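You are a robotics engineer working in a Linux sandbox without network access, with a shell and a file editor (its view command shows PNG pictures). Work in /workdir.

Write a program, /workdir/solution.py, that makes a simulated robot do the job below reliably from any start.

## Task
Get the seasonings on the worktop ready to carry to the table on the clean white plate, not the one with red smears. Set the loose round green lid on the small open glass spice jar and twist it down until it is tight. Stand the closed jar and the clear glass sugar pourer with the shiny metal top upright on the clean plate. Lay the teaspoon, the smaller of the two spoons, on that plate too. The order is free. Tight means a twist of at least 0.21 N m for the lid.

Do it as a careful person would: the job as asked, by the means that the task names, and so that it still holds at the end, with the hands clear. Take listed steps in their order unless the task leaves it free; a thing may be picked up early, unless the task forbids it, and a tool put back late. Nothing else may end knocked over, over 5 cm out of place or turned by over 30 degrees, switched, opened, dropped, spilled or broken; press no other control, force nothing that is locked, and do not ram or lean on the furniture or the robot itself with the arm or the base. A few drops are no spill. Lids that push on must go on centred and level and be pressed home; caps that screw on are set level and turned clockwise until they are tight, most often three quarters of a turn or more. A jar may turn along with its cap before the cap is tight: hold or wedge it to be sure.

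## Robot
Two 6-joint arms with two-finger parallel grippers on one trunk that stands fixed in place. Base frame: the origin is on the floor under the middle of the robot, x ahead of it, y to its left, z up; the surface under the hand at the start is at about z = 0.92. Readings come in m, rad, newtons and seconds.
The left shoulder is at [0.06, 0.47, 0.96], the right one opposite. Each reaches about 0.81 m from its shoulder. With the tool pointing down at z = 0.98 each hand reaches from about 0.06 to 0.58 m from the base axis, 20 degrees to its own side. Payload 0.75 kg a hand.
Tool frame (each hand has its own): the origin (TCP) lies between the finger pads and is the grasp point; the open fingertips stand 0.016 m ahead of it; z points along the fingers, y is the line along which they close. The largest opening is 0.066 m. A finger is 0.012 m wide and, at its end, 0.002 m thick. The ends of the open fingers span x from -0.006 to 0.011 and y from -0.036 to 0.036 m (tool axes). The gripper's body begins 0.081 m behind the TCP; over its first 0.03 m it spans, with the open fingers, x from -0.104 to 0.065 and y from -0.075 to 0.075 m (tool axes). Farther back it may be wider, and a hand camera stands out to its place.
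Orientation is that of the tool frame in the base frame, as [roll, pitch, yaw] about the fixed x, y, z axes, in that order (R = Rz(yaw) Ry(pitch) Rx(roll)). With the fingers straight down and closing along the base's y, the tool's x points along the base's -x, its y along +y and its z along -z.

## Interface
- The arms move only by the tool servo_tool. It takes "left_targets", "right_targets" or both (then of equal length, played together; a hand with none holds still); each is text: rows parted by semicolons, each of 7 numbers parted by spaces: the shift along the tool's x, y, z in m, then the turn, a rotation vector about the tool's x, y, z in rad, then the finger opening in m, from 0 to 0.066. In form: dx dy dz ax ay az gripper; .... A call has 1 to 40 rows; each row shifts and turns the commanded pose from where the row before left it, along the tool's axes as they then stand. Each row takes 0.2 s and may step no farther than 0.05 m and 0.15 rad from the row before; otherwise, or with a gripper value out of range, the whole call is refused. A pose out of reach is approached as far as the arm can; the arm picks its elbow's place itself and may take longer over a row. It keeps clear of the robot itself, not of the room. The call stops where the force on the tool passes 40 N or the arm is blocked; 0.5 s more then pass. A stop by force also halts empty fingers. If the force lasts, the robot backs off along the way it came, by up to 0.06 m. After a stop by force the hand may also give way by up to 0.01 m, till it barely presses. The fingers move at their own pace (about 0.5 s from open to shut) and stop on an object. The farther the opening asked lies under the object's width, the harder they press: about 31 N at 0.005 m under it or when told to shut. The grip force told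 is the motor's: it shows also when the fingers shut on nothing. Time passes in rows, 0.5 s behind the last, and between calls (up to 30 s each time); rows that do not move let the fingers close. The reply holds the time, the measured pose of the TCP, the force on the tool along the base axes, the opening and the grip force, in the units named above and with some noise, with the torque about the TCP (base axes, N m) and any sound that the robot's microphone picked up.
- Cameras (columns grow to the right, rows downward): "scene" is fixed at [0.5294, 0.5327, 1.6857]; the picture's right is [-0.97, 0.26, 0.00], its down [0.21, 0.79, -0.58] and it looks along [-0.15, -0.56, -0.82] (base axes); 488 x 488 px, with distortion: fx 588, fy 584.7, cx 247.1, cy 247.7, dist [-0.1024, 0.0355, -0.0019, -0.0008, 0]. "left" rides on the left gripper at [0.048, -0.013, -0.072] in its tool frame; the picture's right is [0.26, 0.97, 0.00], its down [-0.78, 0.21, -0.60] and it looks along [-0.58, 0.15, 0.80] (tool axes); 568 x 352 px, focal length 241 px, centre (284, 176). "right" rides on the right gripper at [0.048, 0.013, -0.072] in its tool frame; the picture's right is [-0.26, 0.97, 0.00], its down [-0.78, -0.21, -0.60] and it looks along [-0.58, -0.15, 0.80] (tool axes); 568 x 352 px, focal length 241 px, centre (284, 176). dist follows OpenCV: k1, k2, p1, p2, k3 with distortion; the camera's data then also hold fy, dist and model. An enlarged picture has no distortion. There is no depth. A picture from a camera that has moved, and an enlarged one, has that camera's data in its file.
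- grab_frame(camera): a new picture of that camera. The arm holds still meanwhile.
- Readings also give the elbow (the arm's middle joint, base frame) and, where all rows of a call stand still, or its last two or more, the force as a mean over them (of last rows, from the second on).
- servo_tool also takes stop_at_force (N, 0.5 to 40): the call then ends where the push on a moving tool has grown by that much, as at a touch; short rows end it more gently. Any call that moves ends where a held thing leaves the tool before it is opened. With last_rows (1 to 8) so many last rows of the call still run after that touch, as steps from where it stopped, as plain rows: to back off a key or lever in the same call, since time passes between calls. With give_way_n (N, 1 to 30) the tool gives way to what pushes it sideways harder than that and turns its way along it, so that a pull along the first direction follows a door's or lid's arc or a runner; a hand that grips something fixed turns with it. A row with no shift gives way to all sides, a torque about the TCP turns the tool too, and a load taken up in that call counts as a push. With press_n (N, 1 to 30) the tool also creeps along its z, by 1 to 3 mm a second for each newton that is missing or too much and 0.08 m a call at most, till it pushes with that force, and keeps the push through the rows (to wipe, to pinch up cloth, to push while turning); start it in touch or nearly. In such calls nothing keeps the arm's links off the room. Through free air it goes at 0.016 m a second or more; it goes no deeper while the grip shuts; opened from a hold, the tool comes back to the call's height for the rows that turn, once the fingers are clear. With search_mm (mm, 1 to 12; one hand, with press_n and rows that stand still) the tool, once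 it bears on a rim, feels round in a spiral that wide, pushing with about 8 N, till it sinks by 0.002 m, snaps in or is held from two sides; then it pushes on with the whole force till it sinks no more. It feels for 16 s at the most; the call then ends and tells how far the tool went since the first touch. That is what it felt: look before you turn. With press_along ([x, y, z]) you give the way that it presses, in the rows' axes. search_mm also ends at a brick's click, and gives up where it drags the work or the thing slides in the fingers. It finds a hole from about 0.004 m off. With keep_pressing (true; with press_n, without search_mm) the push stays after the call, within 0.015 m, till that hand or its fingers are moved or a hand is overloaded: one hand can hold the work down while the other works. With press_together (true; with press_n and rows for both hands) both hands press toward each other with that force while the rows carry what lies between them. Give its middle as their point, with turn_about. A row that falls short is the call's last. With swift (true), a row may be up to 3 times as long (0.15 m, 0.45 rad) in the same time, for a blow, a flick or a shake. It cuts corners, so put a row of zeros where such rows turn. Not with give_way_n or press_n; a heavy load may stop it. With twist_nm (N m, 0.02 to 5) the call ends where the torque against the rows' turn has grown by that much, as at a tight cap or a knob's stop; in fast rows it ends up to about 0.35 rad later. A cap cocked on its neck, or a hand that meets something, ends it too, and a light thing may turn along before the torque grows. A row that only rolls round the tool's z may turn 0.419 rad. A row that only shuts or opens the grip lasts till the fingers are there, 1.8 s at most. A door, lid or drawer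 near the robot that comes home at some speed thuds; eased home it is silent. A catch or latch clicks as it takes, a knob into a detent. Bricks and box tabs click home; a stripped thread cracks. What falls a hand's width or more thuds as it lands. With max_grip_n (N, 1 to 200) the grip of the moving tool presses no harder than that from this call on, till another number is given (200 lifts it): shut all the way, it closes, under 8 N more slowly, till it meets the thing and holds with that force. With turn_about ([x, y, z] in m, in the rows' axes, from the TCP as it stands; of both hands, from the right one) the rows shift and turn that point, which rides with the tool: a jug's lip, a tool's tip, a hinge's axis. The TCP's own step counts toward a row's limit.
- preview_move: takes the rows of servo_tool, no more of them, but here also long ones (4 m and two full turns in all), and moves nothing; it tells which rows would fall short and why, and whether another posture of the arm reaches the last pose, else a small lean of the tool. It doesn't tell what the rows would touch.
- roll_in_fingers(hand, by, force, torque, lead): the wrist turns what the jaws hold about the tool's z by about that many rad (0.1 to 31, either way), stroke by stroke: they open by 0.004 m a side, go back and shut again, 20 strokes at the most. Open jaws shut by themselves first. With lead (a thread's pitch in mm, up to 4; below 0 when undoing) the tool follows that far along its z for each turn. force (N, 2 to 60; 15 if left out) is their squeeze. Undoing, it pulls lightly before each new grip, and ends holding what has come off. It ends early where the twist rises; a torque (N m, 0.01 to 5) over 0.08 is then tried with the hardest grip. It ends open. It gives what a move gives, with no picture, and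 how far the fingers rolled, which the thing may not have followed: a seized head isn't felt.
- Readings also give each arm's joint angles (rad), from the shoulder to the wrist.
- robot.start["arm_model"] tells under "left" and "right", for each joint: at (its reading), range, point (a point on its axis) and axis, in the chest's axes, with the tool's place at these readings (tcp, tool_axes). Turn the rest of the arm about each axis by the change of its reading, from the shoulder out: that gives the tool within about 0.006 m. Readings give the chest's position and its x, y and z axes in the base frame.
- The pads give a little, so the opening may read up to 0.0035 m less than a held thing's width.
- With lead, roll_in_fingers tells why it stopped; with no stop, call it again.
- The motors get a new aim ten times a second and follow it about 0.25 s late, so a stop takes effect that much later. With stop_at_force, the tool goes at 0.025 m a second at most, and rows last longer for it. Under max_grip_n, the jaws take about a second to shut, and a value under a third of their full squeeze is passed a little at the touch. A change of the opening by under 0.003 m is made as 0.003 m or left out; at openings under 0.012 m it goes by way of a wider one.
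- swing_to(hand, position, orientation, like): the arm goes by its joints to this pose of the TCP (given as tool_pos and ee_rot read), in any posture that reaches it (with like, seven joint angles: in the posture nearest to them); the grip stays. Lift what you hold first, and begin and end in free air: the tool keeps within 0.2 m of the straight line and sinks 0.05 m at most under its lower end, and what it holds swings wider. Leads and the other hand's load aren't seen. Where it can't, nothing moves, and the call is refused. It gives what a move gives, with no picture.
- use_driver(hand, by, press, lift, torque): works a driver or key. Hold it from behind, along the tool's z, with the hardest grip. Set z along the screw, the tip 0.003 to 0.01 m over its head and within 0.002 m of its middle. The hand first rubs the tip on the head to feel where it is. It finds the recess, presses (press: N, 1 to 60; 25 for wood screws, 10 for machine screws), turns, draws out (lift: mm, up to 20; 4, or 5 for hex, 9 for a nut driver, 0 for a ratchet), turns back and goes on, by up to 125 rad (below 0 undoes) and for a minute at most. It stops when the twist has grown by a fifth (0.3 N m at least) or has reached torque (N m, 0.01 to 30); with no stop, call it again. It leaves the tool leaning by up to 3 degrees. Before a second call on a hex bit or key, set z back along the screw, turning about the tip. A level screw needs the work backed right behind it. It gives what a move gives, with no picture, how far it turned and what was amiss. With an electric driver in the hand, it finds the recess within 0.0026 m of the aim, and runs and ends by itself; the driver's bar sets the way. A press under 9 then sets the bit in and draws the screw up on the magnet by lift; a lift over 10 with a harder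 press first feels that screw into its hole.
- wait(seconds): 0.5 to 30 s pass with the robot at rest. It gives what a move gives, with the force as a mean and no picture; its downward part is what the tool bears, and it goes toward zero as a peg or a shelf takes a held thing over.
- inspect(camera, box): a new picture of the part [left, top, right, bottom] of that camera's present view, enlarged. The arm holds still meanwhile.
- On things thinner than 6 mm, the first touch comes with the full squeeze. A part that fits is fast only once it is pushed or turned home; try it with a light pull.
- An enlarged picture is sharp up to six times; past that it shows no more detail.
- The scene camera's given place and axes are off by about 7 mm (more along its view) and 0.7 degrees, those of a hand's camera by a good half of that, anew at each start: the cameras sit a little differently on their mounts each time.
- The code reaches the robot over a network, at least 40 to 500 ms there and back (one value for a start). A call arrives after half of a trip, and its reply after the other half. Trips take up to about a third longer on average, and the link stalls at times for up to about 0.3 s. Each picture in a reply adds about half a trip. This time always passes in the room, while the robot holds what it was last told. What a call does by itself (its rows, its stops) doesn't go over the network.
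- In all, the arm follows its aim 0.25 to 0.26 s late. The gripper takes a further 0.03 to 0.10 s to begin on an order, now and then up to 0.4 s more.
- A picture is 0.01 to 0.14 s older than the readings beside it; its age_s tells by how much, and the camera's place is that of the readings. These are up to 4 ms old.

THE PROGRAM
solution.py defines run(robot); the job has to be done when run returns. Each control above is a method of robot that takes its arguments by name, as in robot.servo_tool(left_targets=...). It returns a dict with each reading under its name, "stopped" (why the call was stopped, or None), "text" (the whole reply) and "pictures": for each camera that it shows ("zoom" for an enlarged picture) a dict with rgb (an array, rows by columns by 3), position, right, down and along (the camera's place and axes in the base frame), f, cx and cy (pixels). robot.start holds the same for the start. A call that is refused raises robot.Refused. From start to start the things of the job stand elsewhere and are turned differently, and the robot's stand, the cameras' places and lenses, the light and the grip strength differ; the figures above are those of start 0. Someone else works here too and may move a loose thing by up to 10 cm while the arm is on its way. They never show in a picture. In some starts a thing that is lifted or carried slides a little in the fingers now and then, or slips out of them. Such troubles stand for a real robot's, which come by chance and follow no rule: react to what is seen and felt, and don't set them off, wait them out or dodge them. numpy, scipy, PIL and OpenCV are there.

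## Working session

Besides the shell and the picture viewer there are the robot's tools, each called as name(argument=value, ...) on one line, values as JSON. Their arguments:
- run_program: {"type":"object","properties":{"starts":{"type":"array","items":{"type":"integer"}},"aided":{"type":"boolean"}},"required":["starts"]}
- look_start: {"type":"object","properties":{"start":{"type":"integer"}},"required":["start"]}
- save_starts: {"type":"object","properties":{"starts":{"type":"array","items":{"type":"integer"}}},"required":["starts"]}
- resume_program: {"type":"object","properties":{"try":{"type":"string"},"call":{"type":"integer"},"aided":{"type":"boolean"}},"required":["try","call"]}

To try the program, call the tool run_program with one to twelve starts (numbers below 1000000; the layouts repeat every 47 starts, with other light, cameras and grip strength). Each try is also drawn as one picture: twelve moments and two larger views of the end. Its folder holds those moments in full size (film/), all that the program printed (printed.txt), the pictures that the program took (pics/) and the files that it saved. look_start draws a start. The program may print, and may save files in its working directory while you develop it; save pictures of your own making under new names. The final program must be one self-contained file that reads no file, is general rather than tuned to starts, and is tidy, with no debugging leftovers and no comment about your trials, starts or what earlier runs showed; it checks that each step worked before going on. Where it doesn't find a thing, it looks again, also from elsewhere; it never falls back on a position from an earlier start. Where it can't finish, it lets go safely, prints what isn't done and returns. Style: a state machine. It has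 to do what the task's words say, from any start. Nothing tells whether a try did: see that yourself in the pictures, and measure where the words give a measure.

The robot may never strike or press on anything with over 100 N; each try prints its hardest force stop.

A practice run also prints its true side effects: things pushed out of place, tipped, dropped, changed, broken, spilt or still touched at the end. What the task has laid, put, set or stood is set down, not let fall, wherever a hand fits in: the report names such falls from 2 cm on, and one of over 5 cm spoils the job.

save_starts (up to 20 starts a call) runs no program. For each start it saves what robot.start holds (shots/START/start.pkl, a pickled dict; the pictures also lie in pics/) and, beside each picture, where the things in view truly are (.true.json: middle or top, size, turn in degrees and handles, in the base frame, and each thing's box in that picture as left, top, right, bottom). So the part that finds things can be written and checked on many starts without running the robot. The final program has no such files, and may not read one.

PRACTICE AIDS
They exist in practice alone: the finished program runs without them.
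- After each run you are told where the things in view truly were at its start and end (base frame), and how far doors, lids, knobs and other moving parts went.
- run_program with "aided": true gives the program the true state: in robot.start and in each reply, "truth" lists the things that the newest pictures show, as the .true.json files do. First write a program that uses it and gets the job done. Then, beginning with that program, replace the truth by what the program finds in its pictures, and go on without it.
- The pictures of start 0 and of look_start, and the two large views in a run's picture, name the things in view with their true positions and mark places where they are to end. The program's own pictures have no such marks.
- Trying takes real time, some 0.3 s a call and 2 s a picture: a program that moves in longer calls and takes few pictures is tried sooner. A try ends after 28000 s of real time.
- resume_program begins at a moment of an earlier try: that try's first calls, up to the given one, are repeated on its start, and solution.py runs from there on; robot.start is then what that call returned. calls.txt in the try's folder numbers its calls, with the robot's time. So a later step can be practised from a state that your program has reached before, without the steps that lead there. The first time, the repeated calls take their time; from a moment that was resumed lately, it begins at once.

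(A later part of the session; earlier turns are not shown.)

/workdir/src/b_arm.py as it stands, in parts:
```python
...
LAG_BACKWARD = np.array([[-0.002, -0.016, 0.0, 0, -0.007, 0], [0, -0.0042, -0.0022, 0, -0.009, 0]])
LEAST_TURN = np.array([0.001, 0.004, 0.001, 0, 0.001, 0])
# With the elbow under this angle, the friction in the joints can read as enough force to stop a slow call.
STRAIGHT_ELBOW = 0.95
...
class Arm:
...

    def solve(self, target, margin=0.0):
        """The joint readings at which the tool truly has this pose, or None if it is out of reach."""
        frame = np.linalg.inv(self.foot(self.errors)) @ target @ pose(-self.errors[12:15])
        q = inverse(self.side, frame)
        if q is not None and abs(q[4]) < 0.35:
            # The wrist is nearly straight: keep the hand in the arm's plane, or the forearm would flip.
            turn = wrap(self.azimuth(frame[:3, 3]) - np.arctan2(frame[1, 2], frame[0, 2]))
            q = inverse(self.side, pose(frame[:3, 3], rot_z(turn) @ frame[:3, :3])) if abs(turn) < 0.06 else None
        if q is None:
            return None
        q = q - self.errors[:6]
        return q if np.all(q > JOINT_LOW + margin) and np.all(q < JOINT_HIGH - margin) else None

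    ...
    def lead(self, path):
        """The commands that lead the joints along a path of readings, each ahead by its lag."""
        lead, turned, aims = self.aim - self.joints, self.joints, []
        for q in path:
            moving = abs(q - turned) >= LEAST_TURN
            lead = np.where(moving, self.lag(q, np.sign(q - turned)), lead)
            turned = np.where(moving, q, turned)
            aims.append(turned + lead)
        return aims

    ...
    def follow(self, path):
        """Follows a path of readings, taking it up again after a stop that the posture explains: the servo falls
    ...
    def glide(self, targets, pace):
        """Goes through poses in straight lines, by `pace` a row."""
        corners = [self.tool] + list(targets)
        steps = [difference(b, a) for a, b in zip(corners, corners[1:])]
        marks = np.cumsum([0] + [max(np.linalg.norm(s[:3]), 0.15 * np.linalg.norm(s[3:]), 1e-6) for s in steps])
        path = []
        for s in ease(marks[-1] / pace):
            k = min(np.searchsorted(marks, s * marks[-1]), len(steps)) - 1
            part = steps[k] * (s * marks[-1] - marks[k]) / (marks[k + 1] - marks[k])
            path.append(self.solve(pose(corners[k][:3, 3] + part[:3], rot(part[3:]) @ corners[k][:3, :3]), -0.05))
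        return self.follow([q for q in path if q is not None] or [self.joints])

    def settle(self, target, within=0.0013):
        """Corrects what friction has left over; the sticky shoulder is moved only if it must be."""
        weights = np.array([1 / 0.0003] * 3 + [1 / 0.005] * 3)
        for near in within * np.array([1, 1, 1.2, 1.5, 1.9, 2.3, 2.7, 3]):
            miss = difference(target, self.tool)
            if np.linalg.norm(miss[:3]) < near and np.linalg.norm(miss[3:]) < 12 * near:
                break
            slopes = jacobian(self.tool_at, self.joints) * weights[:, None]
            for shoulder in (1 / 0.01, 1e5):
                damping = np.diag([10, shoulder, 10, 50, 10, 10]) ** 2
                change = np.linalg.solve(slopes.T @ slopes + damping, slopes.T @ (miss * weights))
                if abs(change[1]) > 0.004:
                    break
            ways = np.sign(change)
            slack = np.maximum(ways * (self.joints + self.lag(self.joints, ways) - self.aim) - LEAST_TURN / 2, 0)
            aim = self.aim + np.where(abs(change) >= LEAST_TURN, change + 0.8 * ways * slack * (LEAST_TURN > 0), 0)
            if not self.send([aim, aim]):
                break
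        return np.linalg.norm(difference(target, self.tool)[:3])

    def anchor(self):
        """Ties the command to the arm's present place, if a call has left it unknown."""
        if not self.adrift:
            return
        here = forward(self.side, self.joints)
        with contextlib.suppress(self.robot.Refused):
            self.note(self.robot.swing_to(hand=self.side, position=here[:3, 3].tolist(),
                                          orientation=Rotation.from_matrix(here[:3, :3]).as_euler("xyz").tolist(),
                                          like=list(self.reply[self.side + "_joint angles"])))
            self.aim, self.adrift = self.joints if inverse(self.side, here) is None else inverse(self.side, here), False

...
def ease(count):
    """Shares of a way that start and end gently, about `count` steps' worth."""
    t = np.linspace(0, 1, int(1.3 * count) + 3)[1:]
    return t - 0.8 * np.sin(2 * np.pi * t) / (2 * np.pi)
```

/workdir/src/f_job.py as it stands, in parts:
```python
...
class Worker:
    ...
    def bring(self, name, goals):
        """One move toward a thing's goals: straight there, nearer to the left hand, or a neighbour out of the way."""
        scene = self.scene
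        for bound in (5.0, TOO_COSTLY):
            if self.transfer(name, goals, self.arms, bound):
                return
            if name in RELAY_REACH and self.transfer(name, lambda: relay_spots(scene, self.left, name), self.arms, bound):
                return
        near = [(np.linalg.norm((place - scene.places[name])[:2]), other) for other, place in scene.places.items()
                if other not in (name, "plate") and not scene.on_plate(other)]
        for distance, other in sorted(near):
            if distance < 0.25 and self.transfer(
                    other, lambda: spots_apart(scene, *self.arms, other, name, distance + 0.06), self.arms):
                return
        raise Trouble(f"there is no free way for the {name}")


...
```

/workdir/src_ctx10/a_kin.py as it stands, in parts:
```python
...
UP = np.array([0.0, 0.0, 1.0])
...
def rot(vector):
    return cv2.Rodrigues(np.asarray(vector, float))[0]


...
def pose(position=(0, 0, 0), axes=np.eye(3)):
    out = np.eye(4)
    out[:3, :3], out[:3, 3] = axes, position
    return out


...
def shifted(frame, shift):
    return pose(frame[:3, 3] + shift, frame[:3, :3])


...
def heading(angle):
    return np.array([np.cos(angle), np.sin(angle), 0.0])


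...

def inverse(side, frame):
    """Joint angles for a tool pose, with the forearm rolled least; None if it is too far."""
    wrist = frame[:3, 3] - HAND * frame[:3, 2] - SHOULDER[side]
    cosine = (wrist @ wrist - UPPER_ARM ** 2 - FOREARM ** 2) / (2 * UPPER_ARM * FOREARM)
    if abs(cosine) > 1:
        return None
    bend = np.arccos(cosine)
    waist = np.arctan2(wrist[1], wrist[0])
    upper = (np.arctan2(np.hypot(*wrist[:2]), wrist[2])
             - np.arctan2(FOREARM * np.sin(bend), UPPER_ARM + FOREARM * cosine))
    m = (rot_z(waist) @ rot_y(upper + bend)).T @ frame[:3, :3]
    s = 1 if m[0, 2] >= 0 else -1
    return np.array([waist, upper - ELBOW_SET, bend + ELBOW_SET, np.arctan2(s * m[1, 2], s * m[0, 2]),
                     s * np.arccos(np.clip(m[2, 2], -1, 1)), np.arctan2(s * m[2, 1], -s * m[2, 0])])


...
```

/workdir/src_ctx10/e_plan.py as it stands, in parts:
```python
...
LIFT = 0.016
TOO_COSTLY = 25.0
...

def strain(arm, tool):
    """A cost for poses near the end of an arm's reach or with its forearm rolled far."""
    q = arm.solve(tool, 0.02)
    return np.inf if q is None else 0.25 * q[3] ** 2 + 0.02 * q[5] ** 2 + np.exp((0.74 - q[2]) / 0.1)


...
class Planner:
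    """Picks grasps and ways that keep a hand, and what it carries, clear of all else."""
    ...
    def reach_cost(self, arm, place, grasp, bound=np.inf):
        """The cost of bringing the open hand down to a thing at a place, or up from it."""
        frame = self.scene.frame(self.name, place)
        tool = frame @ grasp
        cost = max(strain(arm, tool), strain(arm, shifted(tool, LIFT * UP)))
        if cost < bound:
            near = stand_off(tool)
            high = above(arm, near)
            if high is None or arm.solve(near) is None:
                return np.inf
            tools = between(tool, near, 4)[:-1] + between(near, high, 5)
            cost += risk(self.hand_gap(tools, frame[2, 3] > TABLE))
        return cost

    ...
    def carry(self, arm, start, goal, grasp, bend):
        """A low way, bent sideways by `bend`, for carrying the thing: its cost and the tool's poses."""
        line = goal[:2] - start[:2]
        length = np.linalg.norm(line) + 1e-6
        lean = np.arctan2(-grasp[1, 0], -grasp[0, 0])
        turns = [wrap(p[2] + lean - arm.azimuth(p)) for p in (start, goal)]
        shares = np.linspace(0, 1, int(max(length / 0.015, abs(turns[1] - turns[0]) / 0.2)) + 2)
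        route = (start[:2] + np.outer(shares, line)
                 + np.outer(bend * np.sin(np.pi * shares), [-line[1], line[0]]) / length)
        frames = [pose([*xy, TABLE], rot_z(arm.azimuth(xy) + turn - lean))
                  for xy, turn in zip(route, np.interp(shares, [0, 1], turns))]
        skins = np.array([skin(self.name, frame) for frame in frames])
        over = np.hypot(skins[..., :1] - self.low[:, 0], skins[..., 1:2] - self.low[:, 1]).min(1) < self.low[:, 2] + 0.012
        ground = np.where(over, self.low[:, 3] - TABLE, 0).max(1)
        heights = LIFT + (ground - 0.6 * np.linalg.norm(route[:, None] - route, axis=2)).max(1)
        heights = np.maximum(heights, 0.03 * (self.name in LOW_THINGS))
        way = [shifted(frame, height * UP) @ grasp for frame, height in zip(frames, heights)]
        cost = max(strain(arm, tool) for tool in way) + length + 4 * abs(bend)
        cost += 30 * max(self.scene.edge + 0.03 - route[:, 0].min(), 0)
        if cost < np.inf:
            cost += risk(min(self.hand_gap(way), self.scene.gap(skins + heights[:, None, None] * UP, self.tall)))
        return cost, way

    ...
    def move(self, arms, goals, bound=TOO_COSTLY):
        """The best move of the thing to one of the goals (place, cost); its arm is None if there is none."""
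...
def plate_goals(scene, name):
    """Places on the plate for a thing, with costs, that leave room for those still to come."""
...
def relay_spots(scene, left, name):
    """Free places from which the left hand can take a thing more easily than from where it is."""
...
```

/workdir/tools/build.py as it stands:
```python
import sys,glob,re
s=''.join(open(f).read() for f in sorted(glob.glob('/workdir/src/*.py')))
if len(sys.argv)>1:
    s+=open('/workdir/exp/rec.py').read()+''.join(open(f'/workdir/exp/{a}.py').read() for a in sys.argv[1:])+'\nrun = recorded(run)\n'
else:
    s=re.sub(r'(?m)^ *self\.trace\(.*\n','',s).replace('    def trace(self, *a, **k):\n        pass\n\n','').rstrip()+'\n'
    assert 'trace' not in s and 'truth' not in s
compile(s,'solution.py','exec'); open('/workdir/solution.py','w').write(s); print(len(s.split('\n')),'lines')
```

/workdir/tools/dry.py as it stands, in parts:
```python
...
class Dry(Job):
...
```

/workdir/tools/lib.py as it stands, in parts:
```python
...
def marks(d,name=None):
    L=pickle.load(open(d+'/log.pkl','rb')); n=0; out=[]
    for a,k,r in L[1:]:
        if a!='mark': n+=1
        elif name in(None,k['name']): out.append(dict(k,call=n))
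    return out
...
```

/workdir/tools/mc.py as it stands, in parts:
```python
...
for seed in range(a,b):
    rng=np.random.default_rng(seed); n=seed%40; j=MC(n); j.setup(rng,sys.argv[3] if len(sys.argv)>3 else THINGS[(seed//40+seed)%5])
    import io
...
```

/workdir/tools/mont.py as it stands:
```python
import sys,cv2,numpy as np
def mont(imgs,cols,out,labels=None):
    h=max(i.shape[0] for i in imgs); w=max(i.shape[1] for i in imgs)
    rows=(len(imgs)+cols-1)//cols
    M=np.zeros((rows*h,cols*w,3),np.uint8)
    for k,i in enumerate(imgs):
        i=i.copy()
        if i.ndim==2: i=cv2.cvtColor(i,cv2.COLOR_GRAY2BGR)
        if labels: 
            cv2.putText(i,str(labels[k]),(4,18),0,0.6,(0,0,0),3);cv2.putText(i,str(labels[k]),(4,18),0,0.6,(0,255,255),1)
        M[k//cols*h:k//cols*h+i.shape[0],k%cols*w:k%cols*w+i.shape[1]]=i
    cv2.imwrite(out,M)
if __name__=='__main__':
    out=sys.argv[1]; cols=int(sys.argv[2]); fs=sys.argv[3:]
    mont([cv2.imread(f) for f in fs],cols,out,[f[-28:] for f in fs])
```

```bash
cd /workdir && nproc && grep -n "def start_truth" -A12 tools/lib.py && (seq 0 46 | xargs -P 4 -n 4 python3 tools/dry.py > /tmp/dry_before.txt 2>&1); sort -n /tmp/dry_before.txt | sed 's/ [0-9]*s\b//g; s/([0-9]*s)//g; s/ ([-0-9. ]*)//g' | cut -c1-200
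```

```text
2
41:def start_truth(d):
42-    s=int(d.rstrip('/').split('start')[-1])%47; T={}
43-    import json
44-    for c in ['scene','left','right']:
45-        for t in json.load(open(f'/workdir/shots/{s}/pics/000_{c}.true.json'))['things']: T.setdefault(t['name'],t)
46-    return {k:np.array([*T[n]['centre'][:2],np.radians(T[n]['yaw'])]) for k,n in NAMES.items() if n in T}
47-def lid_offset(V,lid):
48-    P=[]; lid=np.r_[lid[:2],0.929]
49-    for v in V:
50-        uv=v.project(lid)
51-        if not(30<uv[0]<540 and 25<uv[1]<320): continue
52-        f=v.rgb.astype(float); g=((f[...,1]>1.25*f[...,0])&(f[...,1]>1.25*f[...,2])).astype(np.uint8); k,lab,st,cen=cv2.connectedComponentsWithStats(g)
53-        i=lab[int(uv[1]),int(uv[0])]
0 spo:l 0.7 p0.0 | jar:r 1.1 p0.8 | cap 0.4 0.0 | jar:l 2.2 p0.9 | pou:l 2.7 p1.1 | OK
1 spo:l 4.3 p0.7 | jar:r 1.1 p0.8 | cap 0.4 0.0 | jar:l 2.6 p0.9 | pou:l 2.2 p1.1 | OK
2 spo:l 2.0 p0.5 | jar:r 1.6 p0.8 | cap 0.5 0.7 | jar:l 2.2 p0.8 | pou:l 1.8 p0.8 | OK
3 spoon:X | spo:r 4.8 p0.5 | spo:l 1.1 p0.5 | jar:r 2.2 p0.8 | cap 1.1 0.1 | jar:l 2.3 p0.9 | pou:l 3.8 p1.2 | OK
4 spo:r 4.2 p0.7 | jar:r 2.0 p0.8 | cap 0.6 0.0 | jar:r 3.0 p1.0 | pou:r 2.3 p1.1 | OK
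5 spo:r 3.5 p0.7 | jar:r 1.2 p0.8 | cap 0.6 0.0 | jar:l 2.2 p0.9 | pou:r 2.2 p1.0 | OK
6 spoon:X | spo:r 2.2 p0.3 | spo:l 0.7 p0.3 | jar:r 1.1 p0.8 | cap 0.4 0.0 | jar:l 2.2 p0.9 | pou:l 2.1 p1.0 | OK
7 spoon:X | spoon:X | spo:l 8.4 p0.6 | jar:r 2.1 p0.8 | cap 1.1 0.1 | jar:l 2.1 p0.9 | pou:r 2.6 p1.4 | OK
8 spoon:X | spoon:X | spo:l 11.6 p0.8 | jar:r 1.4 p0.8 | cap 0.7 0.1 | jar:l 2.6 p0.9 | pou:l 2.2 p1.1 | OK
9 spo:l 0.8 p0.3 | jar:r 1.2 p0.8 | cap 0.5 0.0 | jar:l 2.0 p0.8 | pou:l 2.1 p1.0 | OK
10 spo:l 1.1 p0.3 | jar:r 1.5 p0.8 | cap 0.4 0.0 | jar:l 2.2 p0.9 | pou:r 2.7 p1.2 | OK
11 spo:l 1.5 p0.5 | jar:r 1.3 p0.8 | cap 0.7 0.0 | jar:l 2.1 p0.9 | pou:l 2.3 p1.0 | OK
12 spoon:X | spoon:X | spo:l 9.0 p0.8 | jar:r 2.1 p0.8 | cap 0.7 0.0 | jar:l 2.1 p0.9 | pou:r 2.6 p1.4 | OK
13 spoon:X | spo:r 2.4 p0.3 | spo:l 0.8 p0.0 | jar:r 1.4 p0.8 | cap 0.4 0.0 | jar:l 2.1 p0.9 | pou:r 2.6 p1.1 | OK
14 spo:l 1.7 p0.5 | jar:r 1.0 p0.8 | cap 0.4 0.0 | jar:l 2.3 p0.9 | pou:l 2.4 p1.1 | OK
15 spo:l 2.1 p0.2 | jar:r 1.1 p0.8 | cap 0.4 0.0 | jar:l 2.2 p0.9 | pou:r 2.5 p1.2 | OK
16 spoon:X | spo:r 2.0 p0.3 | spo:l 1.0 p0.3 | jar:r 1.3 p0.8 | cap 0.4 0.0 | jar:l 2.2 p0.9 | pou:l 2.6 p1.1 | OK
17 spoon:X | spo:r 2.3 p0.0 | spo:l 0.8 p0.3 | jar:r 1.1 p0.8 | cap 0.4 0.0 | jar:l 2.2 p0.9 | pou:r 2.5 p1.2 | OK
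18 spo:l 1.4 p0.5 | jar:r 1.1 p0.8 | cap 0.4 0.0 | jar:l 2.1 p0.9 | pou:l 2.9 p1.1 | OK
19 spoon:X | spo:r 3.7 p0.5 | spo:l 3.9 p0.3 | jar:r 1.6 p0.8 | cap 0.6 0.0 | jar:l 2.4 p0.9 | pou:l 1.8 p0.8 | OK
20 spo:r 2.0 p0.7 | jar:r 1.3 p0.8 | cap 0.6 0.0 | jar:l 2.1 p0.9 | pou:r 2.0 p1.0 | OK
21 spo:l 1.7 p0.5 | jar:r 1.0 p0.8 | cap 0.4 0.0 | jar:l 2.3 p0.9 | pou:r 2.7 p1.1 | OK
22 spo:l 2.8 p0.7 | jar:r 1.0 p0.8 | cap 0.4 0.0 | jar:l 2.5 p0.9 | pou:l 1.9 p0.8 | OK
23 spoon:X | spo:r 2.3 p0.0 | spo:l 1.0 p0.3 | jar:r 1.4 p0.8 | cap 0.4 0.0 | jar:l 2.1 p0.9 | pou:l 2.2 p1.0 | OK
24 spoon:X | spo:r 2.3 p0.0 | spo:l 1.0 p0.3 | jar:r 1.3 p0.8 | cap 0.5 0.0 | jar:l 2.1 p0.8 | pou:l 3.2 p1.1 | OK
25 spoon:X | spo:r 3.8 p0.7 | spo:l 0.7 p0.3 | jar:r 1.1 p0.8 | cap 0.4 0.0 | jar:l 2.3 p0.9 | pou:l 1.8 p0.8 | OK
26 spo:l 1.5 p0.5 | jar:r 1.5 p0.8 | cap 0.4 0.0 | jar:l 2.3 p0.9 | pourer:X | pou:r 4.6 p1.4 | pou:l 1.9 p0.8 | OK
27 spo:l 1.3 p0.5 | jar:r 1.5 p0.8 | cap 0.7 0.1 | jar:l 2.2 p0.9 | pou:l 2.1 p1.0 | OK
28 spo:r 4.8 p0.7 | jar:r 1.1 p0.8 | cap 0.5 0.0 | jar:r 2.2 p0.9 | pou:r 2.3 p1.0 | OK
29 spo:l 1.1 p0.5 | jar:r 1.5 p0.8 | cap 0.7 0.1 | jar:l 2.4 p0.9 | pou:l 3.3 p1.1 | OK
30 spo:l 4.4 p0.7 | jar:r 2.3 p0.8 | cap 0.5 0.0 | jar:l 2.3 p0.9 | pou:l 1.9 p0.8 | OK
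31 spo:l 1.6 p0.5 | jar:r 1.3 p0.8 | cap 0.7 0.0 | jar:l 2.5 p0.9 | pou:l 2.5 p1.1 | OK
32 spo:l 0.8 p0.3 | jar:r 1.4 p0.8 | cap 0.7 0.1 | jar:l 2.2 p0.9 | pou:l 2.1 p1.0 | OK
33 spoon:X | spo:r 2.0 p0.3 | spo:l 0.7 p0.3 | jar:r 1.1 p0.8 | cap 0.4 0.0 | jar:l 2.2 p0.9 | pou:l 4.0 p1.2 | OK
34 spoon:X | spo:r 3.6 p0.3 | spo:l 1.0 p0.3 | jar:r 1.5 p0.8 | cap 0.7 0.1 | jar:l 2.3 p0.9 | pou:r 3.6 p1.4 | OK
35 spo:l 1.3 p0.3 | jar:r 1.5 p0.8 | cap 0.5 0.7 | jar:l 2.1 p0.8 | pou:l 1.8 p0.8 | OK
36 spo:l 2.5 p0.7 | jar:r 1.0 p0.8 | cap 0.4 0.0 | jar:l 2.1 p0.9 | pou:l 2.2 p0.8 | OK
37 spoon:X | spo:r 3.1 p0.7 | spo:l 1.0 p0.3 | jar:r 1.5 p0.8 | cap 0.7 0.1 | jar:l 2.3 p0.9 | pou:l 2.3 p1.1 | OK
38 spo:l 0.6 p0.0 | jar:r 1.4 p0.8 | cap 0.5 0.0 | jar:l 1.9 p0.8 | pou:l 2.1 p1.0 | OK
39 spo:r 1.9 p0.7 | jar:r 1.4 p0.8 | cap 0.7 0.0 | jar:r 2.3 p0.9 | pou:r 2.3 p1.1 | OK
40 spo:l 0.5 p0.0 | jar:r 1.0 p0.8 | cap 0.4 0.0 | jar:l 2.2 p0.9 | pou:r 4.3 p1.4 | OK
41 spo:l 3.1 p0.7 | jar:r 1.1 p0.8 | cap 0.4 0.0 | jar:l 2.2 p0.9 | pou:l 3.3 p1.1 | OK
42 spo:l 1.3 p0.5 | jar:r 1.5 p0.8 | cap 0.7 0.1 | jar:l 2.2 p0.9 | pou:l 2.1 p1.0 | OK
43 spoon:X | spo:r 3.2 p0.3 | spo:l 1.0 p0.3 | jar:r 1.3 p0.8 | cap 0.7 0.0 | jar:l 2.2 p0.9 | pou:r 2.7 p1.2 | OK
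44 spo:l 2.9 p0.5 | jar:r 2.2 p0.8 | cap 1.1 0.1 | jar:l 2.2 p0.9 | pourer:X | pou:r 1.9 p1.4 | pou:l 1.8 p0.8 | OK
45 spo:l 2.7 p0.7 | jar:r 1.3 p0.8 | cap 0.7 0.0 | jar:l 2.6 p0.9 | pou:r 2.6 p1.4 | OK
46 spo:l 1.4 p0.3 | jar:r 1.1 p0.8 | cap 0.4 0.1 | jar:l 2.4 p1.0 | pourer:X | pou:l 3.2 p1.4 | pou:l 1.8 p0.8 | OK
```

```bash
cd /workdir && python3 - <<'E'
def sub(p,*pairs):
    s=open(p).read()
    for a,b in pairs:
        assert s.count(a)==1,(p,a); s=s.replace(a,b)
    open(p,'w').write(s)
sub('src/a_kin.py',
('''def inverse(side, frame):
    """Joint angles for a tool pose, with the forearm rolled least; None if it is too far."""''',
'''def inverse(side, frame, roll=0.0):
    """Joint angles for a tool pose, with the forearm's roll nearest to `roll`; None if it is too far."""'''),
('s = 1 if m[0, 2] >= 0 else -1','s = 1 if m[:, 2] @ heading(roll) >= 0 else -1'))
sub('src/b_arm.py',
('def solve(self, target, margin=0.0):','def solve(self, target, margin=0.0, roll=0.0):'),
('        q = inverse(self.side, frame)\n','        q = inverse(self.side, frame, roll)\n'),
('''        path = []
        for s in ease(marks[-1] / pace):''','''        path = [self.joints]
        for s in ease(marks[-1] / pace):'''),
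('''            path.append(self.solve(pose(corners[k][:3, 3] + part[:3], rot(part[3:]) @ corners[k][:3, :3]), -0.05))
        return self.follow([q for q in path if q is not None] or [self.joints])''',
'''            q = self.solve(pose(corners[k][:3, 3] + part[:3], rot(part[3:]) @ corners[k][:3, :3]), -0.05, path[-1][3])
            if q is not None:
                path.append(q)
        return self.follow(path[1:] or path)'''),
('''            self.aim, self.adrift = self.joints if inverse(self.side, here) is None else inverse(self.side, here), False''',
'''            aim = inverse(self.side, here, self.joints[3])
            self.aim, self.adrift = self.joints if aim is None else aim, False'''))
sub('src/e_plan.py',
('''def strain(arm, tool):
    """A cost for poses near the end of an arm's reach or with its forearm rolled far."""
    q = arm.solve(tool, 0.02)
    return np.inf if q is None else 0.25 * q[3] ** 2 + 0.02 * q[5] ** 2 + np.exp((0.74 - q[2]) / 0.1)
''','''def strain(arm, *tools):
    """A cost for a run of poses near the end of an arm's reach or with its forearm rolled far; it mustn't flip over."""
    joints = [arm.solve(tool, 0.02) for tool in tools]
    if any(q is None for q in joints) or any(abs(a[3] - b[3]) > 1.6 for a, b in zip(joints, joints[1:])):
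        return np.inf
    return max(0.25 * q[3] ** 2 + 0.02 * q[5] ** 2 + np.exp((0.74 - q[2]) / 0.1) for q in joints)
'''),
('cost = max(strain(arm, tool), strain(arm, shifted(tool, LIFT * UP)))','cost = strain(arm, tool, shifted(tool, LIFT * UP))'),
('if high is None or arm.solve(near) is None:','if high is None or strain(arm, tool, near, high) == np.inf:'),
('cost = max(strain(arm, tool) for tool in way) + length','cost = strain(arm, *way) + length'))
sub('src/f_job.py',('for bound in (5.0, TOO_COSTLY):','for bound in (5.0, 10.0, TOO_COSTLY):'))
E
(seq 0 46 | xargs -P 2 -n 4 python3 tools/dry.py > /tmp/dry_after.txt 2>&1); for f in before after; do sort -n /tmp/dry_$f.txt | sed 's/ [0-9]*s\b//g; s/([0-9]*s)//g; s/ ([-0-9. ]*)//g' > /tmp/$f.txt; done; diff /tmp/before.txt /tmp/after.txt | cut -c1-200
```

```text
9c9
< 8 spoon:X | spoon:X | spo:l 11.6 p0.8 | jar:r 1.4 p0.8 | cap 0.7 0.1 | jar:l 2.6 p0.9 | pou:l 2.2 p1.1 | OK
---
> 8 spoon:X | spoon:X | spoon:X | spo:r 10.0 p0.8 | spo:l 0.6 p0.0 | jar:r 1.4 p0.8 | cap 0.7 0.1 | jar:l 2.3 p0.9 | pou:l 2.5 p1.1 | OK
27c27
< 26 spo:l 1.5 p0.5 | jar:r 1.5 p0.8 | cap 0.4 0.0 | jar:l 2.3 p0.9 | pourer:X | pou:r 4.6 p1.4 | pou:l 1.9 p0.8 | OK
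---
> 26 spo:l 1.5 p0.5 | jar:r 1.5 p0.8 | cap 0.4 0.0 | jar:l 2.3 p0.9 | pourer:X | pourer:X | pou:r 5.7 p1.1 | OK
```

```bash
cd /workdir && cat > /tmp/d.py <<'E'
src=open('/workdir/tools/dry.py').read().split("if __name__")[0]; exec(src)
np.set_printoptions(suppress=True,precision=2,linewidth=200)
_s=strain; seen=[]
def strain(arm,*tools):
    c=_s(arm,*tools); J=[arm.solve(t,.02) for t in tools]
    if c==np.inf and all(q is not None for q in J) and len(tools)>1: seen.append((arm.side,len(tools),np.array(J)[:,3:5].T))
    return c
j=Dry(26); j.scene.capped=j.tight=True; del j.scene.places['lid']; j.scene.places['spoon']=plate_goals(j.scene,'spoon')[10][0]; j.scene.places['jar']=plate_goals(j.scene,'jar')[0][0]
m=Planner(j.scene,'pourer').move(j.arms,relay_spots(j.scene,j.left,'pourer'),10)
print(m.cost,m.arm and m.arm.side,len(seen))
for s in seen[:8]: print(s[0],s[1]); print(s[2])
E
python3 /tmp/d.py
```

```text
5.188464927645712 right 18
right 2
[[ 1.52 -1.56]
 [-0.68  0.68]]
right 3
[[ 1.2   1.18 -1.5 ]
 [-0.37 -0.41  0.38]]
right 3
[[-1.2  -1.18  1.5 ]
 [-0.37 -0.41  0.38]]
right 2
[[-1.52  1.56]
 [-0.68  0.68]]
right 3
[[ 1.5   1.57 -1.49]
 [-1.07 -1.16  1.17]]
right 3
[[-1.5  -1.57  1.49]
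 [-1.07 -1.16  1.17]]
right 19
[[-1.39 -1.47 -1.54  1.53  1.45  1.38  1.3   1.21  1.13  1.03  0.94  0.84  0.73  0.62  0.5   0.38  0.25  0.13  0.  ]
 [ 0.68  0.64  0.6  -0.57 -0.54 -0.51 -0.49 -0.46 -0.44 -0.42 -0.41 -0.39 -0.38 -0.37 -0.36 -0.35 -0.35 -0.35 -0.36]]
right 19
[[-1.39 -1.48 -1.57  1.49  1.41  1.33  1.24  1.16  1.07  0.99  0.9   0.8   0.7   0.6   0.49  0.37  0.25  0.13  0.  ]
 [ 0.68  0.63  0.6  -0.57 -0.55 -0.52 -0.5  -0.48 -0.46 -0.44 -0.43 -0.41 -0.4  -0.38 -0.37 -0.36 -0.36 -0.36 -0.36]]
```

```bash
cd /workdir && sed -i 's/n=seed%40/n=seed%47/; s/seed\/\/40/seed\/\/47/' tools/mc.py && (timeout 570 python3 tools/mc.py 0 47 pourer > /tmp/mc1.txt 2>&1 & timeout 570 python3 tools/mc.py 47 94 plate > /tmp/mc2.txt 2>&1; wait); wc -l /tmp/mc?.txt; grep -h FAIL /tmp/mc?.txt | cut -c1-400; grep -hE "pou:. ([6-9]|[12][0-9])\.|jar:. ([6-9]|[12][0-9])\." /tmp/mc?.txt | sed 's/ [0-9]*s\b//g; s/([0-9]*s)//g' | cut -c1-330
```

```text
  120 /tmp/mc0.txt
   47 /tmp/mc1.txt
   47 /tmp/mc2.txt
  214 total
1007 7 FAIL NUDGE spoon->(0.534 -0.047) | spoon:X(0s) | spoon:X(0s) | spoon:X(0s) | spoon:X(0s) | pou:r 1.6 p0.8 (0.475 -0.350) 0s | spoon:X(0s) | spoon:X(0s) | spoon:X(0s) | spoon:X(0s) | jar:r 1.9 p0.8 (0.425 -0.225) 0s | spoon:X(0s) | spoon:X(0s) | spoon:X(0s) | spoon:X(0s) In lay_spoon: there is no free way for the spoon. Not done: the teaspoon on the plate. Not done: the lid tight on the jar.
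1083 3 FAIL NUDGE spoon->(0.493 -0.140) | spoon:X(0s) | spoon:X(0s) | spoon:X(0s) | spoon:X(0s) | jar:r 1.8 p0.8 (0.525 -0.350) 1s | spoon:X(0s) | spoon:X(0s) | spoon:X(0s) | spoon:X(0s) | lid:r 2.7 p0.3 (0.425 -0.325) 1s | spoon:X(0s) | spoon:X(0s) | spoon:X(0s) | spoon:X(0s) | lid:X(0s) In lay_spoon: there is no free way for the spoon. Not done: the teaspoon on the plate. Not done: the lid tight
1034 34 ok NUDGE spoon->(0.437 -0.053) | spoon:X | spoon:X | spo:l 8.2 p0.7 (-0.046 -0.009) | jar:r 1.5 p0.8 (0.400 -0.125) | cap 0.7 0.1 | jar:l 2.2 p0.9 (-0.010 0.037) | pourer:X | pourer:X | pou:l 8.9 p1.1 (0.022 -0.022) | OK 
1074 34 ok NUDGE spoon->(0.312 -0.181) | spoon:X | spoon:X | spo:r 6.2 p0.7 (-0.047 0.000) | jar:r 1.5 p0.8 (0.400 -0.125) | cap 0.7 0.1 | jar:l 2.3 p0.9 (0.000 0.039) | pourer:X | pourer:X | pou:l 8.8 p1.1 (0.015 -0.027) | OK 
1114 34 ok NUDGE spoon->(0.357 -0.095) | spo:l 2.6 p0.5 (-0.047 0.000) | jar:r 1.5 p0.8 (0.400 -0.125) | cap 0.7 0.1 | jar:l 2.4 p0.9 (0.010 0.037) | pourer:X | pourer:X | pou:l 8.6 p1.1 (0.008 -0.030) | OK 
34 34 ok spoon:X | spo:r 3.6 p0.3 (0.350 -0.025) | spo:l 1.0 p0.3 (-0.046 -0.009) | jar:r 1.5 p0.8 (0.400 -0.125) | cap 0.7 0.1 | jar:l 2.3 p0.9 (0.000 0.039) | NUDGE pourer->(0.682 0.001) | pourer:X | pourer:X | pourer:X | pourer:X | pourer:X | pou:l 19.3 p1.4 (0.425 -0.025) | pou:l 1.8 p0.8 (0.015 -0.027) | OK 
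```

```bash
cd /workdir && rm /tmp/mc0.txt; (timeout 570 python3 tools/mc.py 1000 1094 spoon > /tmp/mc3.txt 2>&1 & timeout 570 python3 tools/mc.py 1094 1188 spoon > /tmp/mc4.txt 2>&1; wait); wc -l /tmp/mc[34].txt; grep -h FAIL /tmp/mc[34].txt | sed 's/ [0-9]*s\b//g; s/([0-9]*s)//g; s/ | spoon:X//g' | cut -c1-300; echo;  grep -hE ":. (1[2-9]|2[0-9])\." /tmp/mc[34].txt | sed 's/ [0-9]*s\b//g; s/([0-9]*s)//g; s/ | spoon:X//g; s/ ([-0-9. ]*)//g' | cut -c1-200
```

```text
   94 /tmp/mc3.txt
   94 /tmp/mc4.txt
  188 total

1040 6 ok NUDGE spoon->(0.459 -0.111) | spo:r 22.4 p0.8 | jar:r 1.1 p0.8 | cap 0.4 0.0 | jar:l 2.2 p0.9 | pou:l 2.1 p1.0 | OK 
1041 7 ok NUDGE spoon->(0.550 -0.022) | spo:r 12.5 p0.7 | spo:l 1.7 p0.5 | jar:r 2.1 p0.8 | cap 1.1 0.1 | jar:l 2.1 p0.9 | pou:r 2.6 p1.4 | OK 
1080 46 ok NUDGE spoon->(0.373 0.016) | spo:r 12.1 p0.3 | spo:l 0.9 p0.3 | jar:r 1.1 p0.8 | cap 0.4 0.1 | jar:l 2.4 p1.0 | pourer:X | pou:l 3.2 p1.4 | pou:l 1.8 p0.8 | OK 
1088 7 ok NUDGE spoon->(0.564 0.003) | spo:r 23.6 p0.7 | spo:l 1.7 p0.5 | jar:r 2.1 p0.8 | cap 1.1 0.1 | jar:l 2.1 p0.9 | pou:r 2.6 p1.4 | OK 
1129 1 ok NUDGE spoon->(0.513 -0.058) | spo:l 13.3 p0.8 | jar:r 1.1 p0.8 | cap 0.4 0.0 | jar:l 2.6 p0.9 | pou:l 2.2 p1.1 | OK 
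1132 4 ok NUDGE spoon->(0.437 -0.170) | spo:r 17.1 p0.8 | jar:r 2.0 p0.8 | cap 0.6 0.0 | jar:r 3.0 p0.8 | pou:l 2.2 p1.1 | OK 
1182 7 ok NUDGE spoon->(0.583 -0.018) | pou:r 2.6 p0.8 | spo:r 24.7 p0.7 | spo:l 1.7 p0.5 | jar:r 2.1 p0.8 | cap 1.1 0.6 | jar:l 2.1 p0.9 | pou:r 4.6 p1.1 | OK 
1183 8 ok NUDGE spoon->(0.542 0.001) | spo:l 14.9 p0.8 | jar:r 1.4 p0.8 | cap 0.7 0.1 | jar:l 2.6 p0.9 | pou:l 2.2 p1.1 | OK 
```

```bash
cd /workdir && python3 - <<'E'
def sub(p,*pairs):
    s=open(p).read()
    for a,b in pairs:
        assert s.count(a)==1,(p,a); s=s.replace(a,b)
    open(p,'w').write(s)
sub('src/b_arm.py',
('LEAST_TURN = np.array([0.001, 0.004, 0.001, 0, 0.001, 0])\n','LEAST_TURN, MOST_LEAD = np.array([0.001, 0.004, 0.001, 0, 0.001, 0]), 0.12\n'),
('lead, turned, aims = self.aim - self.joints, self.joints, []','lead, turned, aims = np.clip(self.aim - self.joints, -MOST_LEAD, MOST_LEAD), self.joints, []'),
('''            aim = self.aim + np.where(abs(change) >= LEAST_TURN, change + 0.8 * ways * slack * (LEAST_TURN > 0), 0)
''','''            nudge = np.where(abs(change) >= LEAST_TURN, change + 0.8 * ways * slack * (LEAST_TURN > 0), 0)
            aim = self.aim + np.clip(nudge, -MOST_LEAD, MOST_LEAD)
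'''))
E
python3 tools/build.py dev
```

```text
1786 lines
```

run_program(starts=[93,140,187,73,78,97], aided=true)

```text
start 93: the program ran to its end; ended at 456 s after 297 calls; force stops 0; side effects: none; picture: runs/050_start93/film.png
truly, at the start (base frame, m): teaspoon middle [0.317, -0.032, 0.927], turned -8.0 degrees; side plate middle [0.371, 0.137, 0.93], turned -4.0 degrees; spice jar middle [0.451, -0.09, 0.97], turned -66.0 degrees; sugar pourer middle [0.644, -0.014, 0.987], turned 71.0 degrees; lid middle [0.43, -0.25, 0.929], turned -90.0 degrees; coffee tin lid middle [0.605, -0.145, 0.988], turned -90.0 degrees; dishwasher tablet middle [0.547, -0.242, 0.931], turned -86.0 degrees; ground coffee tin middle [0.605, -0.145, 0.955], turned -90.0 degrees; dishwasher tablet middle [0.546, -0.283, 0.931], turned -96.0 degrees; mug middle [0.598, 0.175, 0.967], turned 155.0 degrees; tumbler middle [0.555, 0.295, 0.966], turned -90.0 degrees; tablet dish middle [0.565, -0.28, 0.934], turned -90.0 degrees; dishwasher tablet middle [0.585, -0.26, 0.931], turned -82.0 degrees; dishwasher tablet middle [0.582, -0.312, 0.931], turned -102.0 degrees
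truly, at the end (base frame, m): teaspoon middle [0.33, 0.125, 0.937], turned 103.0 degrees; side plate middle [0.371, 0.137, 0.93], turned -4.0 degrees; spice jar middle [0.38, 0.174, 0.976], turned -34.0 degrees; sugar pourer middle [0.386, 0.109, 0.994], turned 67.0 degrees; lid middle [0.38, 0.174, 1.021], turned -16.0 degrees; spoon middle [0.35, 0.55, 0.929], turned -90.0 degrees
truly, parts that move: kitchen scale tare button slides from 0 (shut) to 2 (open) mm: -0 at the start, -0 to -0 on the way, -0 at the end; kettle lid turns from 0 (shut) to 82 (open) degrees: -0 at the start, -0 to -0 on the way, -0 at the end; kettle switch turns from 0 (shut) to 14 (open) degrees: 0 at the start, 0 to 0 on the way, 0 at the end; top drawer slides from 0 (shut) to 585 (open) mm: 0 at the start, 0 to 0 on the way, 0 at the end; left hot plate heat dial turns from 210 (shut) to 0 (open) degrees: 210 at the start, 210 to 210 on the way, 210 at the end; second drawer slides from 0 (shut) to 585 (open) mm: 0 at the start, 0 to 0 on the way, 0 at the end; store cupboard drawer slides from 0 (shut) to 585 (open) mm: 0 at the start, 0 to 0 on the way, 0 at the end

start 140: the program ran to its end; ended at 538 s after 346 calls; force stops 6, the hardest at 40 N; side effects: none; picture: runs/050_start140/film.png
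truly, at the start (base frame, m): teaspoon middle [0.317, -0.032, 0.927], turned -8.0 degrees; side plate middle [0.371, 0.137, 0.93], turned -4.0 degrees; spice jar middle [0.451, -0.09, 0.97], turned -66.0 degrees; sugar pourer middle [0.644, -0.014, 0.987], turned 71.0 degrees; lid middle [0.43, -0.25, 0.929], turned -90.0 degrees; dishwasher tablet middle [0.547, -0.242, 0.931], turned -86.0 degrees; coffee tin lid middle [0.605, -0.145, 0.988], turned -90.0 degrees; dishwasher tablet middle [0.546, -0.283, 0.931], turned -96.0 degrees; mug middle [0.598, 0.175, 0.967], turned 155.0 degrees; ground coffee tin middle [0.605, -0.145, 0.955], turned -90.0 degrees; tumbler middle [0.555, 0.295, 0.966], turned -90.0 degrees; tablet dish middle [0.565, -0.28, 0.934], turned -90.0 degrees; dishwasher tablet middle [0.585, -0.26, 0.931], turned -82.0 degrees; dishwasher tablet middle [0.582, -0.312, 0.931], turned -102.0 degrees
truly, at the end (base frame, m): teaspoon middle [0.332, 0.122, 0.936], turned 102.0 degrees; side plate middle [0.371, 0.137, 0.93], turned -4.0 degrees; spice jar middle [0.373, 0.175, 0.976], turned -53.0 degrees; sugar pourer middle [0.385, 0.111, 0.994], turned 62.0 degrees; lid middle [0.373, 0.175, 1.021], turned 46.0 degrees; spoon middle [0.35, 0.55, 0.929], turned -90.0 degrees
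truly, parts that move: kitchen scale tare button slides from 0 (shut) to 2 (open) mm: -0 at the start, -0 to -0 on the way, -0 at the end; kettle lid turns from 0 (shut) to 82 (open) degrees: -0 at the start, -0 to -0 on the way, -0 at the end; kettle switch turns from 0 (shut) to 14 (open) degrees: 0 at the start, 0 to 0 on the way, 0 at the end; top drawer slides from 0 (shut) to 585 (open) mm: 0 at the start, 0 to 0 on the way, 0 at the end; left hot plate heat dial turns from 210 (shut) to 0 (open) degrees: 210 at the start, 210 to 210 on the way, 210 at the end; second drawer slides from 0 (shut) to 585 (open) mm: 0 at the start, 0 to 0 on the way, 0 at the end
In stand_pourer: the left arm was stopped: None.

start 187: the program ran to its end; ended at 454 s after 296 calls; force stops 1, the hardest at 40 N; side effects: none; picture: runs/050_start187/film.png
truly, at the start (base frame, m): teaspoon middle [0.317, -0.032, 0.927], turned -8.0 degrees; side plate middle [0.371, 0.137, 0.93], turned -4.0 degrees; spice jar middle [0.451, -0.09, 0.97], turned -66.0 degrees; sugar pourer middle [0.644, -0.014, 0.987], turned 71.0 degrees; lid middle [0.43, -0.25, 0.929], turned -90.0 degrees; dishwasher tablet middle [0.547, -0.242, 0.931], turned -86.0 degrees; coffee tin lid middle [0.605, -0.145, 0.988], turned -90.0 degrees; dishwasher tablet middle [0.546, -0.283, 0.931], turned -96.0 degrees; mug middle [0.598, 0.175, 0.967], turned 155.0 degrees; ground coffee tin middle [0.605, -0.145, 0.955], turned -90.0 degrees; tumbler middle [0.555, 0.295, 0.966], turned -90.0 degrees; tablet dish middle [0.565, -0.28, 0.934], turned -90.0 degrees; dishwasher tablet middle [0.585, -0.26, 0.931], turned -82.0 degrees; dishwasher tablet middle [0.582, -0.312,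 0.931], turned -102.0 degrees
truly, at the end (base frame, m): teaspoon middle [0.328, 0.136, 0.937], turned 90.0 degrees; side plate middle [0.371, 0.137, 0.93], turned -4.0 degrees; spice jar middle [0.381, 0.169, 0.976], turned -48.0 degrees; sugar pourer middle [0.367, 0.108, 0.994], turned 61.0 degrees; lid middle [0.381, 0.169, 1.021], turned -26.0 degrees; spoon middle [0.35, 0.55, 0.929], turned -90.0 degrees
truly, parts that move: kitchen scale tare button slides from 0 (shut) to 2 (open) mm: -0 at the start, -0 to -0 on the way, -0 at the end; kettle lid turns from 0 (shut) to 82 (open) degrees: -0 at the start, -0 to -0 on the way, -0 at the end; kettle switch turns from 0 (shut) to 14 (open) degrees: 0 at the start, 0 to 0 on the way, 0 at the end; top drawer slides from 0 (shut) to 585 (open) mm: 0 at the start, 0 to 0 on the way, 0 at the end; left hot plate heat dial turns from 210 (shut) to 0 (open) degrees: 210 at the start, 210 to 210 on the way, 210 at the end; second drawer slides from 0 (shut) to 585 (open) mm: 0 at the start, 0 to 0 on the way, 0 at the end; store cupboard drawer slides from 0 (shut) to 585 (open) mm: 0 at the start, 0 to 0 on the way, 0 at the end

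start 73: the program ran to its end; ended at 503 s after 278 calls; force stops 0; side effects: none; picture: runs/050_start73/film.png
truly, at the start (base frame, m): teaspoon middle [0.349, -0.018, 0.927], turned 0.0 degrees; side plate middle [0.348, 0.152, 0.93], turned -120.0 degrees; spice jar middle [0.503, -0.17, 0.97], turned -50.0 degrees; sugar pourer middle [0.642, -0.044, 0.987], turned -169.0 degrees; lid middle [0.43, -0.25, 0.929], turned -90.0 degrees; dishwasher tablet middle [0.547, -0.242, 0.931], turned -86.0 degrees; coffee tin lid middle [0.605, -0.145, 0.988], turned -90.0 degrees; mug middle [0.598, 0.175, 0.967], turned 155.0 degrees; dishwasher tablet middle [0.546, -0.283, 0.931], turned -96.0 degrees; tumbler middle [0.555, 0.295, 0.966], turned -90.0 degrees; ground coffee tin middle [0.605, -0.145, 0.955], turned -90.0 degrees; tablet dish middle [0.565, -0.28, 0.934], turned -90.0 degrees; dishwasher tablet middle [0.585, -0.26, 0.931], turned -82.0 degrees; dishwasher tablet middle [0.582, -0.312, 0.931], turned -102.0 degrees
truly, at the end (base frame, m): teaspoon middle [0.304, 0.142, 0.937], turned 101.0 degrees; side plate middle [0.348, 0.152, 0.93], turned -120.0 degrees; spice jar middle [0.347, 0.187, 0.976], turned -20.0 degrees; sugar pourer middle [0.356, 0.122, 0.994], turned -142.0 degrees; lid middle [0.347, 0.187, 1.021], turned -25.0 degrees; spoon middle [0.35, 0.55, 0.929], turned -90.0 degrees
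truly, parts that move: kitchen scale tare button slides from 0 (shut) to 2 (open) mm: -0 at the start, -0 to -0 on the way, -0 at the end; kettle lid turns from 0 (shut) to 82 (open) degrees: -0 at the start, -0 to -0 on the way, -0 at the end; kettle switch turns from 0 (shut) to 14 (open) degrees: 0 at the start, 0 to 0 on the way, 0 at the end; top drawer slides from 0 (shut) to 585 (open) mm: 0 at the start, 0 to 0 on the way, 0 at the end; left hot plate heat dial turns from 210 (shut) to 0 (open) degrees: 210 at the start, 210 to 210 on the way, 210 at the end; second drawer slides from 0 (shut) to 585 (open) mm: 0 at the start, 0 to 0 on the way, 0 at the end; store cupboard drawer slides from 0 (shut) to 585 (open) mm: 0 at the start, 0 to 0 on the way, 0 at the end

start 78: the program ran to its end; ended at 526 s after 352 calls; force stops 0; side effects: none; picture: runs/050_start78/film.png
truly, at the start (base frame, m): teaspoon middle [0.358, -0.049, 0.927], turned -64.0 degrees; side plate middle [0.407, 0.144, 0.93], turned 178.0 degrees; spice jar middle [0.47, -0.169, 0.97], turned -134.0 degrees; sugar pourer middle [0.626, 0.056, 0.987], turned -21.0 degrees; lid middle [0.48, -0.25, 0.929], turned -90.0 degrees; dishwasher tablet middle [0.597, -0.242, 0.931], turned -86.0 degrees; dishwasher tablet middle [0.596, -0.283, 0.931], turned -96.0 degrees; coffee tin lid middle [0.655, -0.145, 0.988], turned -90.0 degrees; tablet dish middle [0.615, -0.28, 0.934], turned -90.0 degrees; ground coffee tin middle [0.655, -0.145, 0.955], turned -90.0 degrees; dishwasher tablet middle [0.635, -0.26, 0.931], turned -82.0 degrees; dishwasher tablet middle [0.632, -0.312, 0.931], turned -102.0 degrees; tumbler middle [0.605, 0.295, 0.966], turned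 -90.0 degrees; mug middle [0.648, 0.175, 0.967], turned 155.0 degrees
truly, at the end (base frame, m): teaspoon middle [0.36, 0.134, 0.938], turned -81.0 degrees; side plate middle [0.407, 0.144, 0.93], turned 178.0 degrees; spice jar middle [0.401, 0.178, 0.976], turned -117.0 degrees; sugar pourer middle [0.416, 0.112, 0.994], turned 31.0 degrees; lid middle [0.401, 0.178, 1.021], turned -29.0 degrees
truly, parts that move: kitchen scale tare button slides from 0 (shut) to 2 (open) mm: -0 at the start, -0 to -0 on the way, -0 at the end; kettle switch turns from 0 (shut) to 14 (open) degrees: 0 at the start, 0 to 0 on the way, 0 at the end; kettle lid turns from 0 (shut) to 82 (open) degrees: -0 at the start, -0 to -0 on the way, -0 at the end; top drawer slides from 0 (shut) to 585 (open) mm: 0 at the start, 0 to 0 on the way, 0 at the end; left hot plate heat dial turns from 210 (shut) to 0 (open) degrees: 210 at the start, 210 to 210 on the way, 210 at the end; second drawer slides from 0 (shut) to 585 (open) mm: 0 at the start, 0 to 0 on the way, 0 at the end; store cupboard drawer slides from 0 (shut) to 585 (open) mm: 0 at the start, 0 to 0 on the way, 0 at the end
In lay_spoon: the spoon isn't in the fingers as it should be.

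start 97: the program ran to its end; ended at 540 s after 338 calls; force stops 0; side effects: none; picture: runs/050_start97/film.png
truly, at the start (base frame, m): teaspoon middle [0.434, -0.101, 0.927], turned -5.0 degrees; side plate middle [0.456, 0.172, 0.93], turned -12.0 degrees; spice jar middle [0.563, -0.106, 0.97], turned 32.0 degrees; sugar pourer middle [0.66, 0.057, 0.987], turned -9.0 degrees; lid middle [0.53, -0.25, 0.929], turned -90.0 degrees
truly, at the end (base frame, m): teaspoon middle [0.413, 0.164, 0.937], turned 102.0 degrees; side plate middle [0.456, 0.172, 0.93], turned -12.0 degrees; spice jar middle [0.456, 0.211, 0.976], turned 71.0 degrees; sugar pourer middle [0.47, 0.145, 0.994], turned 30.0 degrees; lid middle [0.456, 0.211, 1.021], turned -3.0 degrees
truly, parts that move: kitchen scale tare button slides from 0 (shut) to 2 (open) mm: -0 at the start, -0 to -0 on the way, -0 at the end; kettle switch turns from 0 (shut) to 14 (open) degrees: 0 at the start, 0 to 0 on the way, 0 at the end; top drawer slides from 0 (shut) to 585 (open) mm: 0 at the start, 0 to 0 on the way, 0 at the end; left hot plate heat dial turns from 210 (shut) to 0 (open) degrees: 210 at the start, 210 to 210 on the way, 210 at the end; kettle lid turns from 0 (shut) to 82 (open) degrees: -0 at the start, -0 to -0 on the way, -0 at the end; second drawer slides from 0 (shut) to 585 (open) mm: 0 at the start, 0 to 0 on the way, 0 at the end
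In stand_jar: the jar has slid in the fingers.
```

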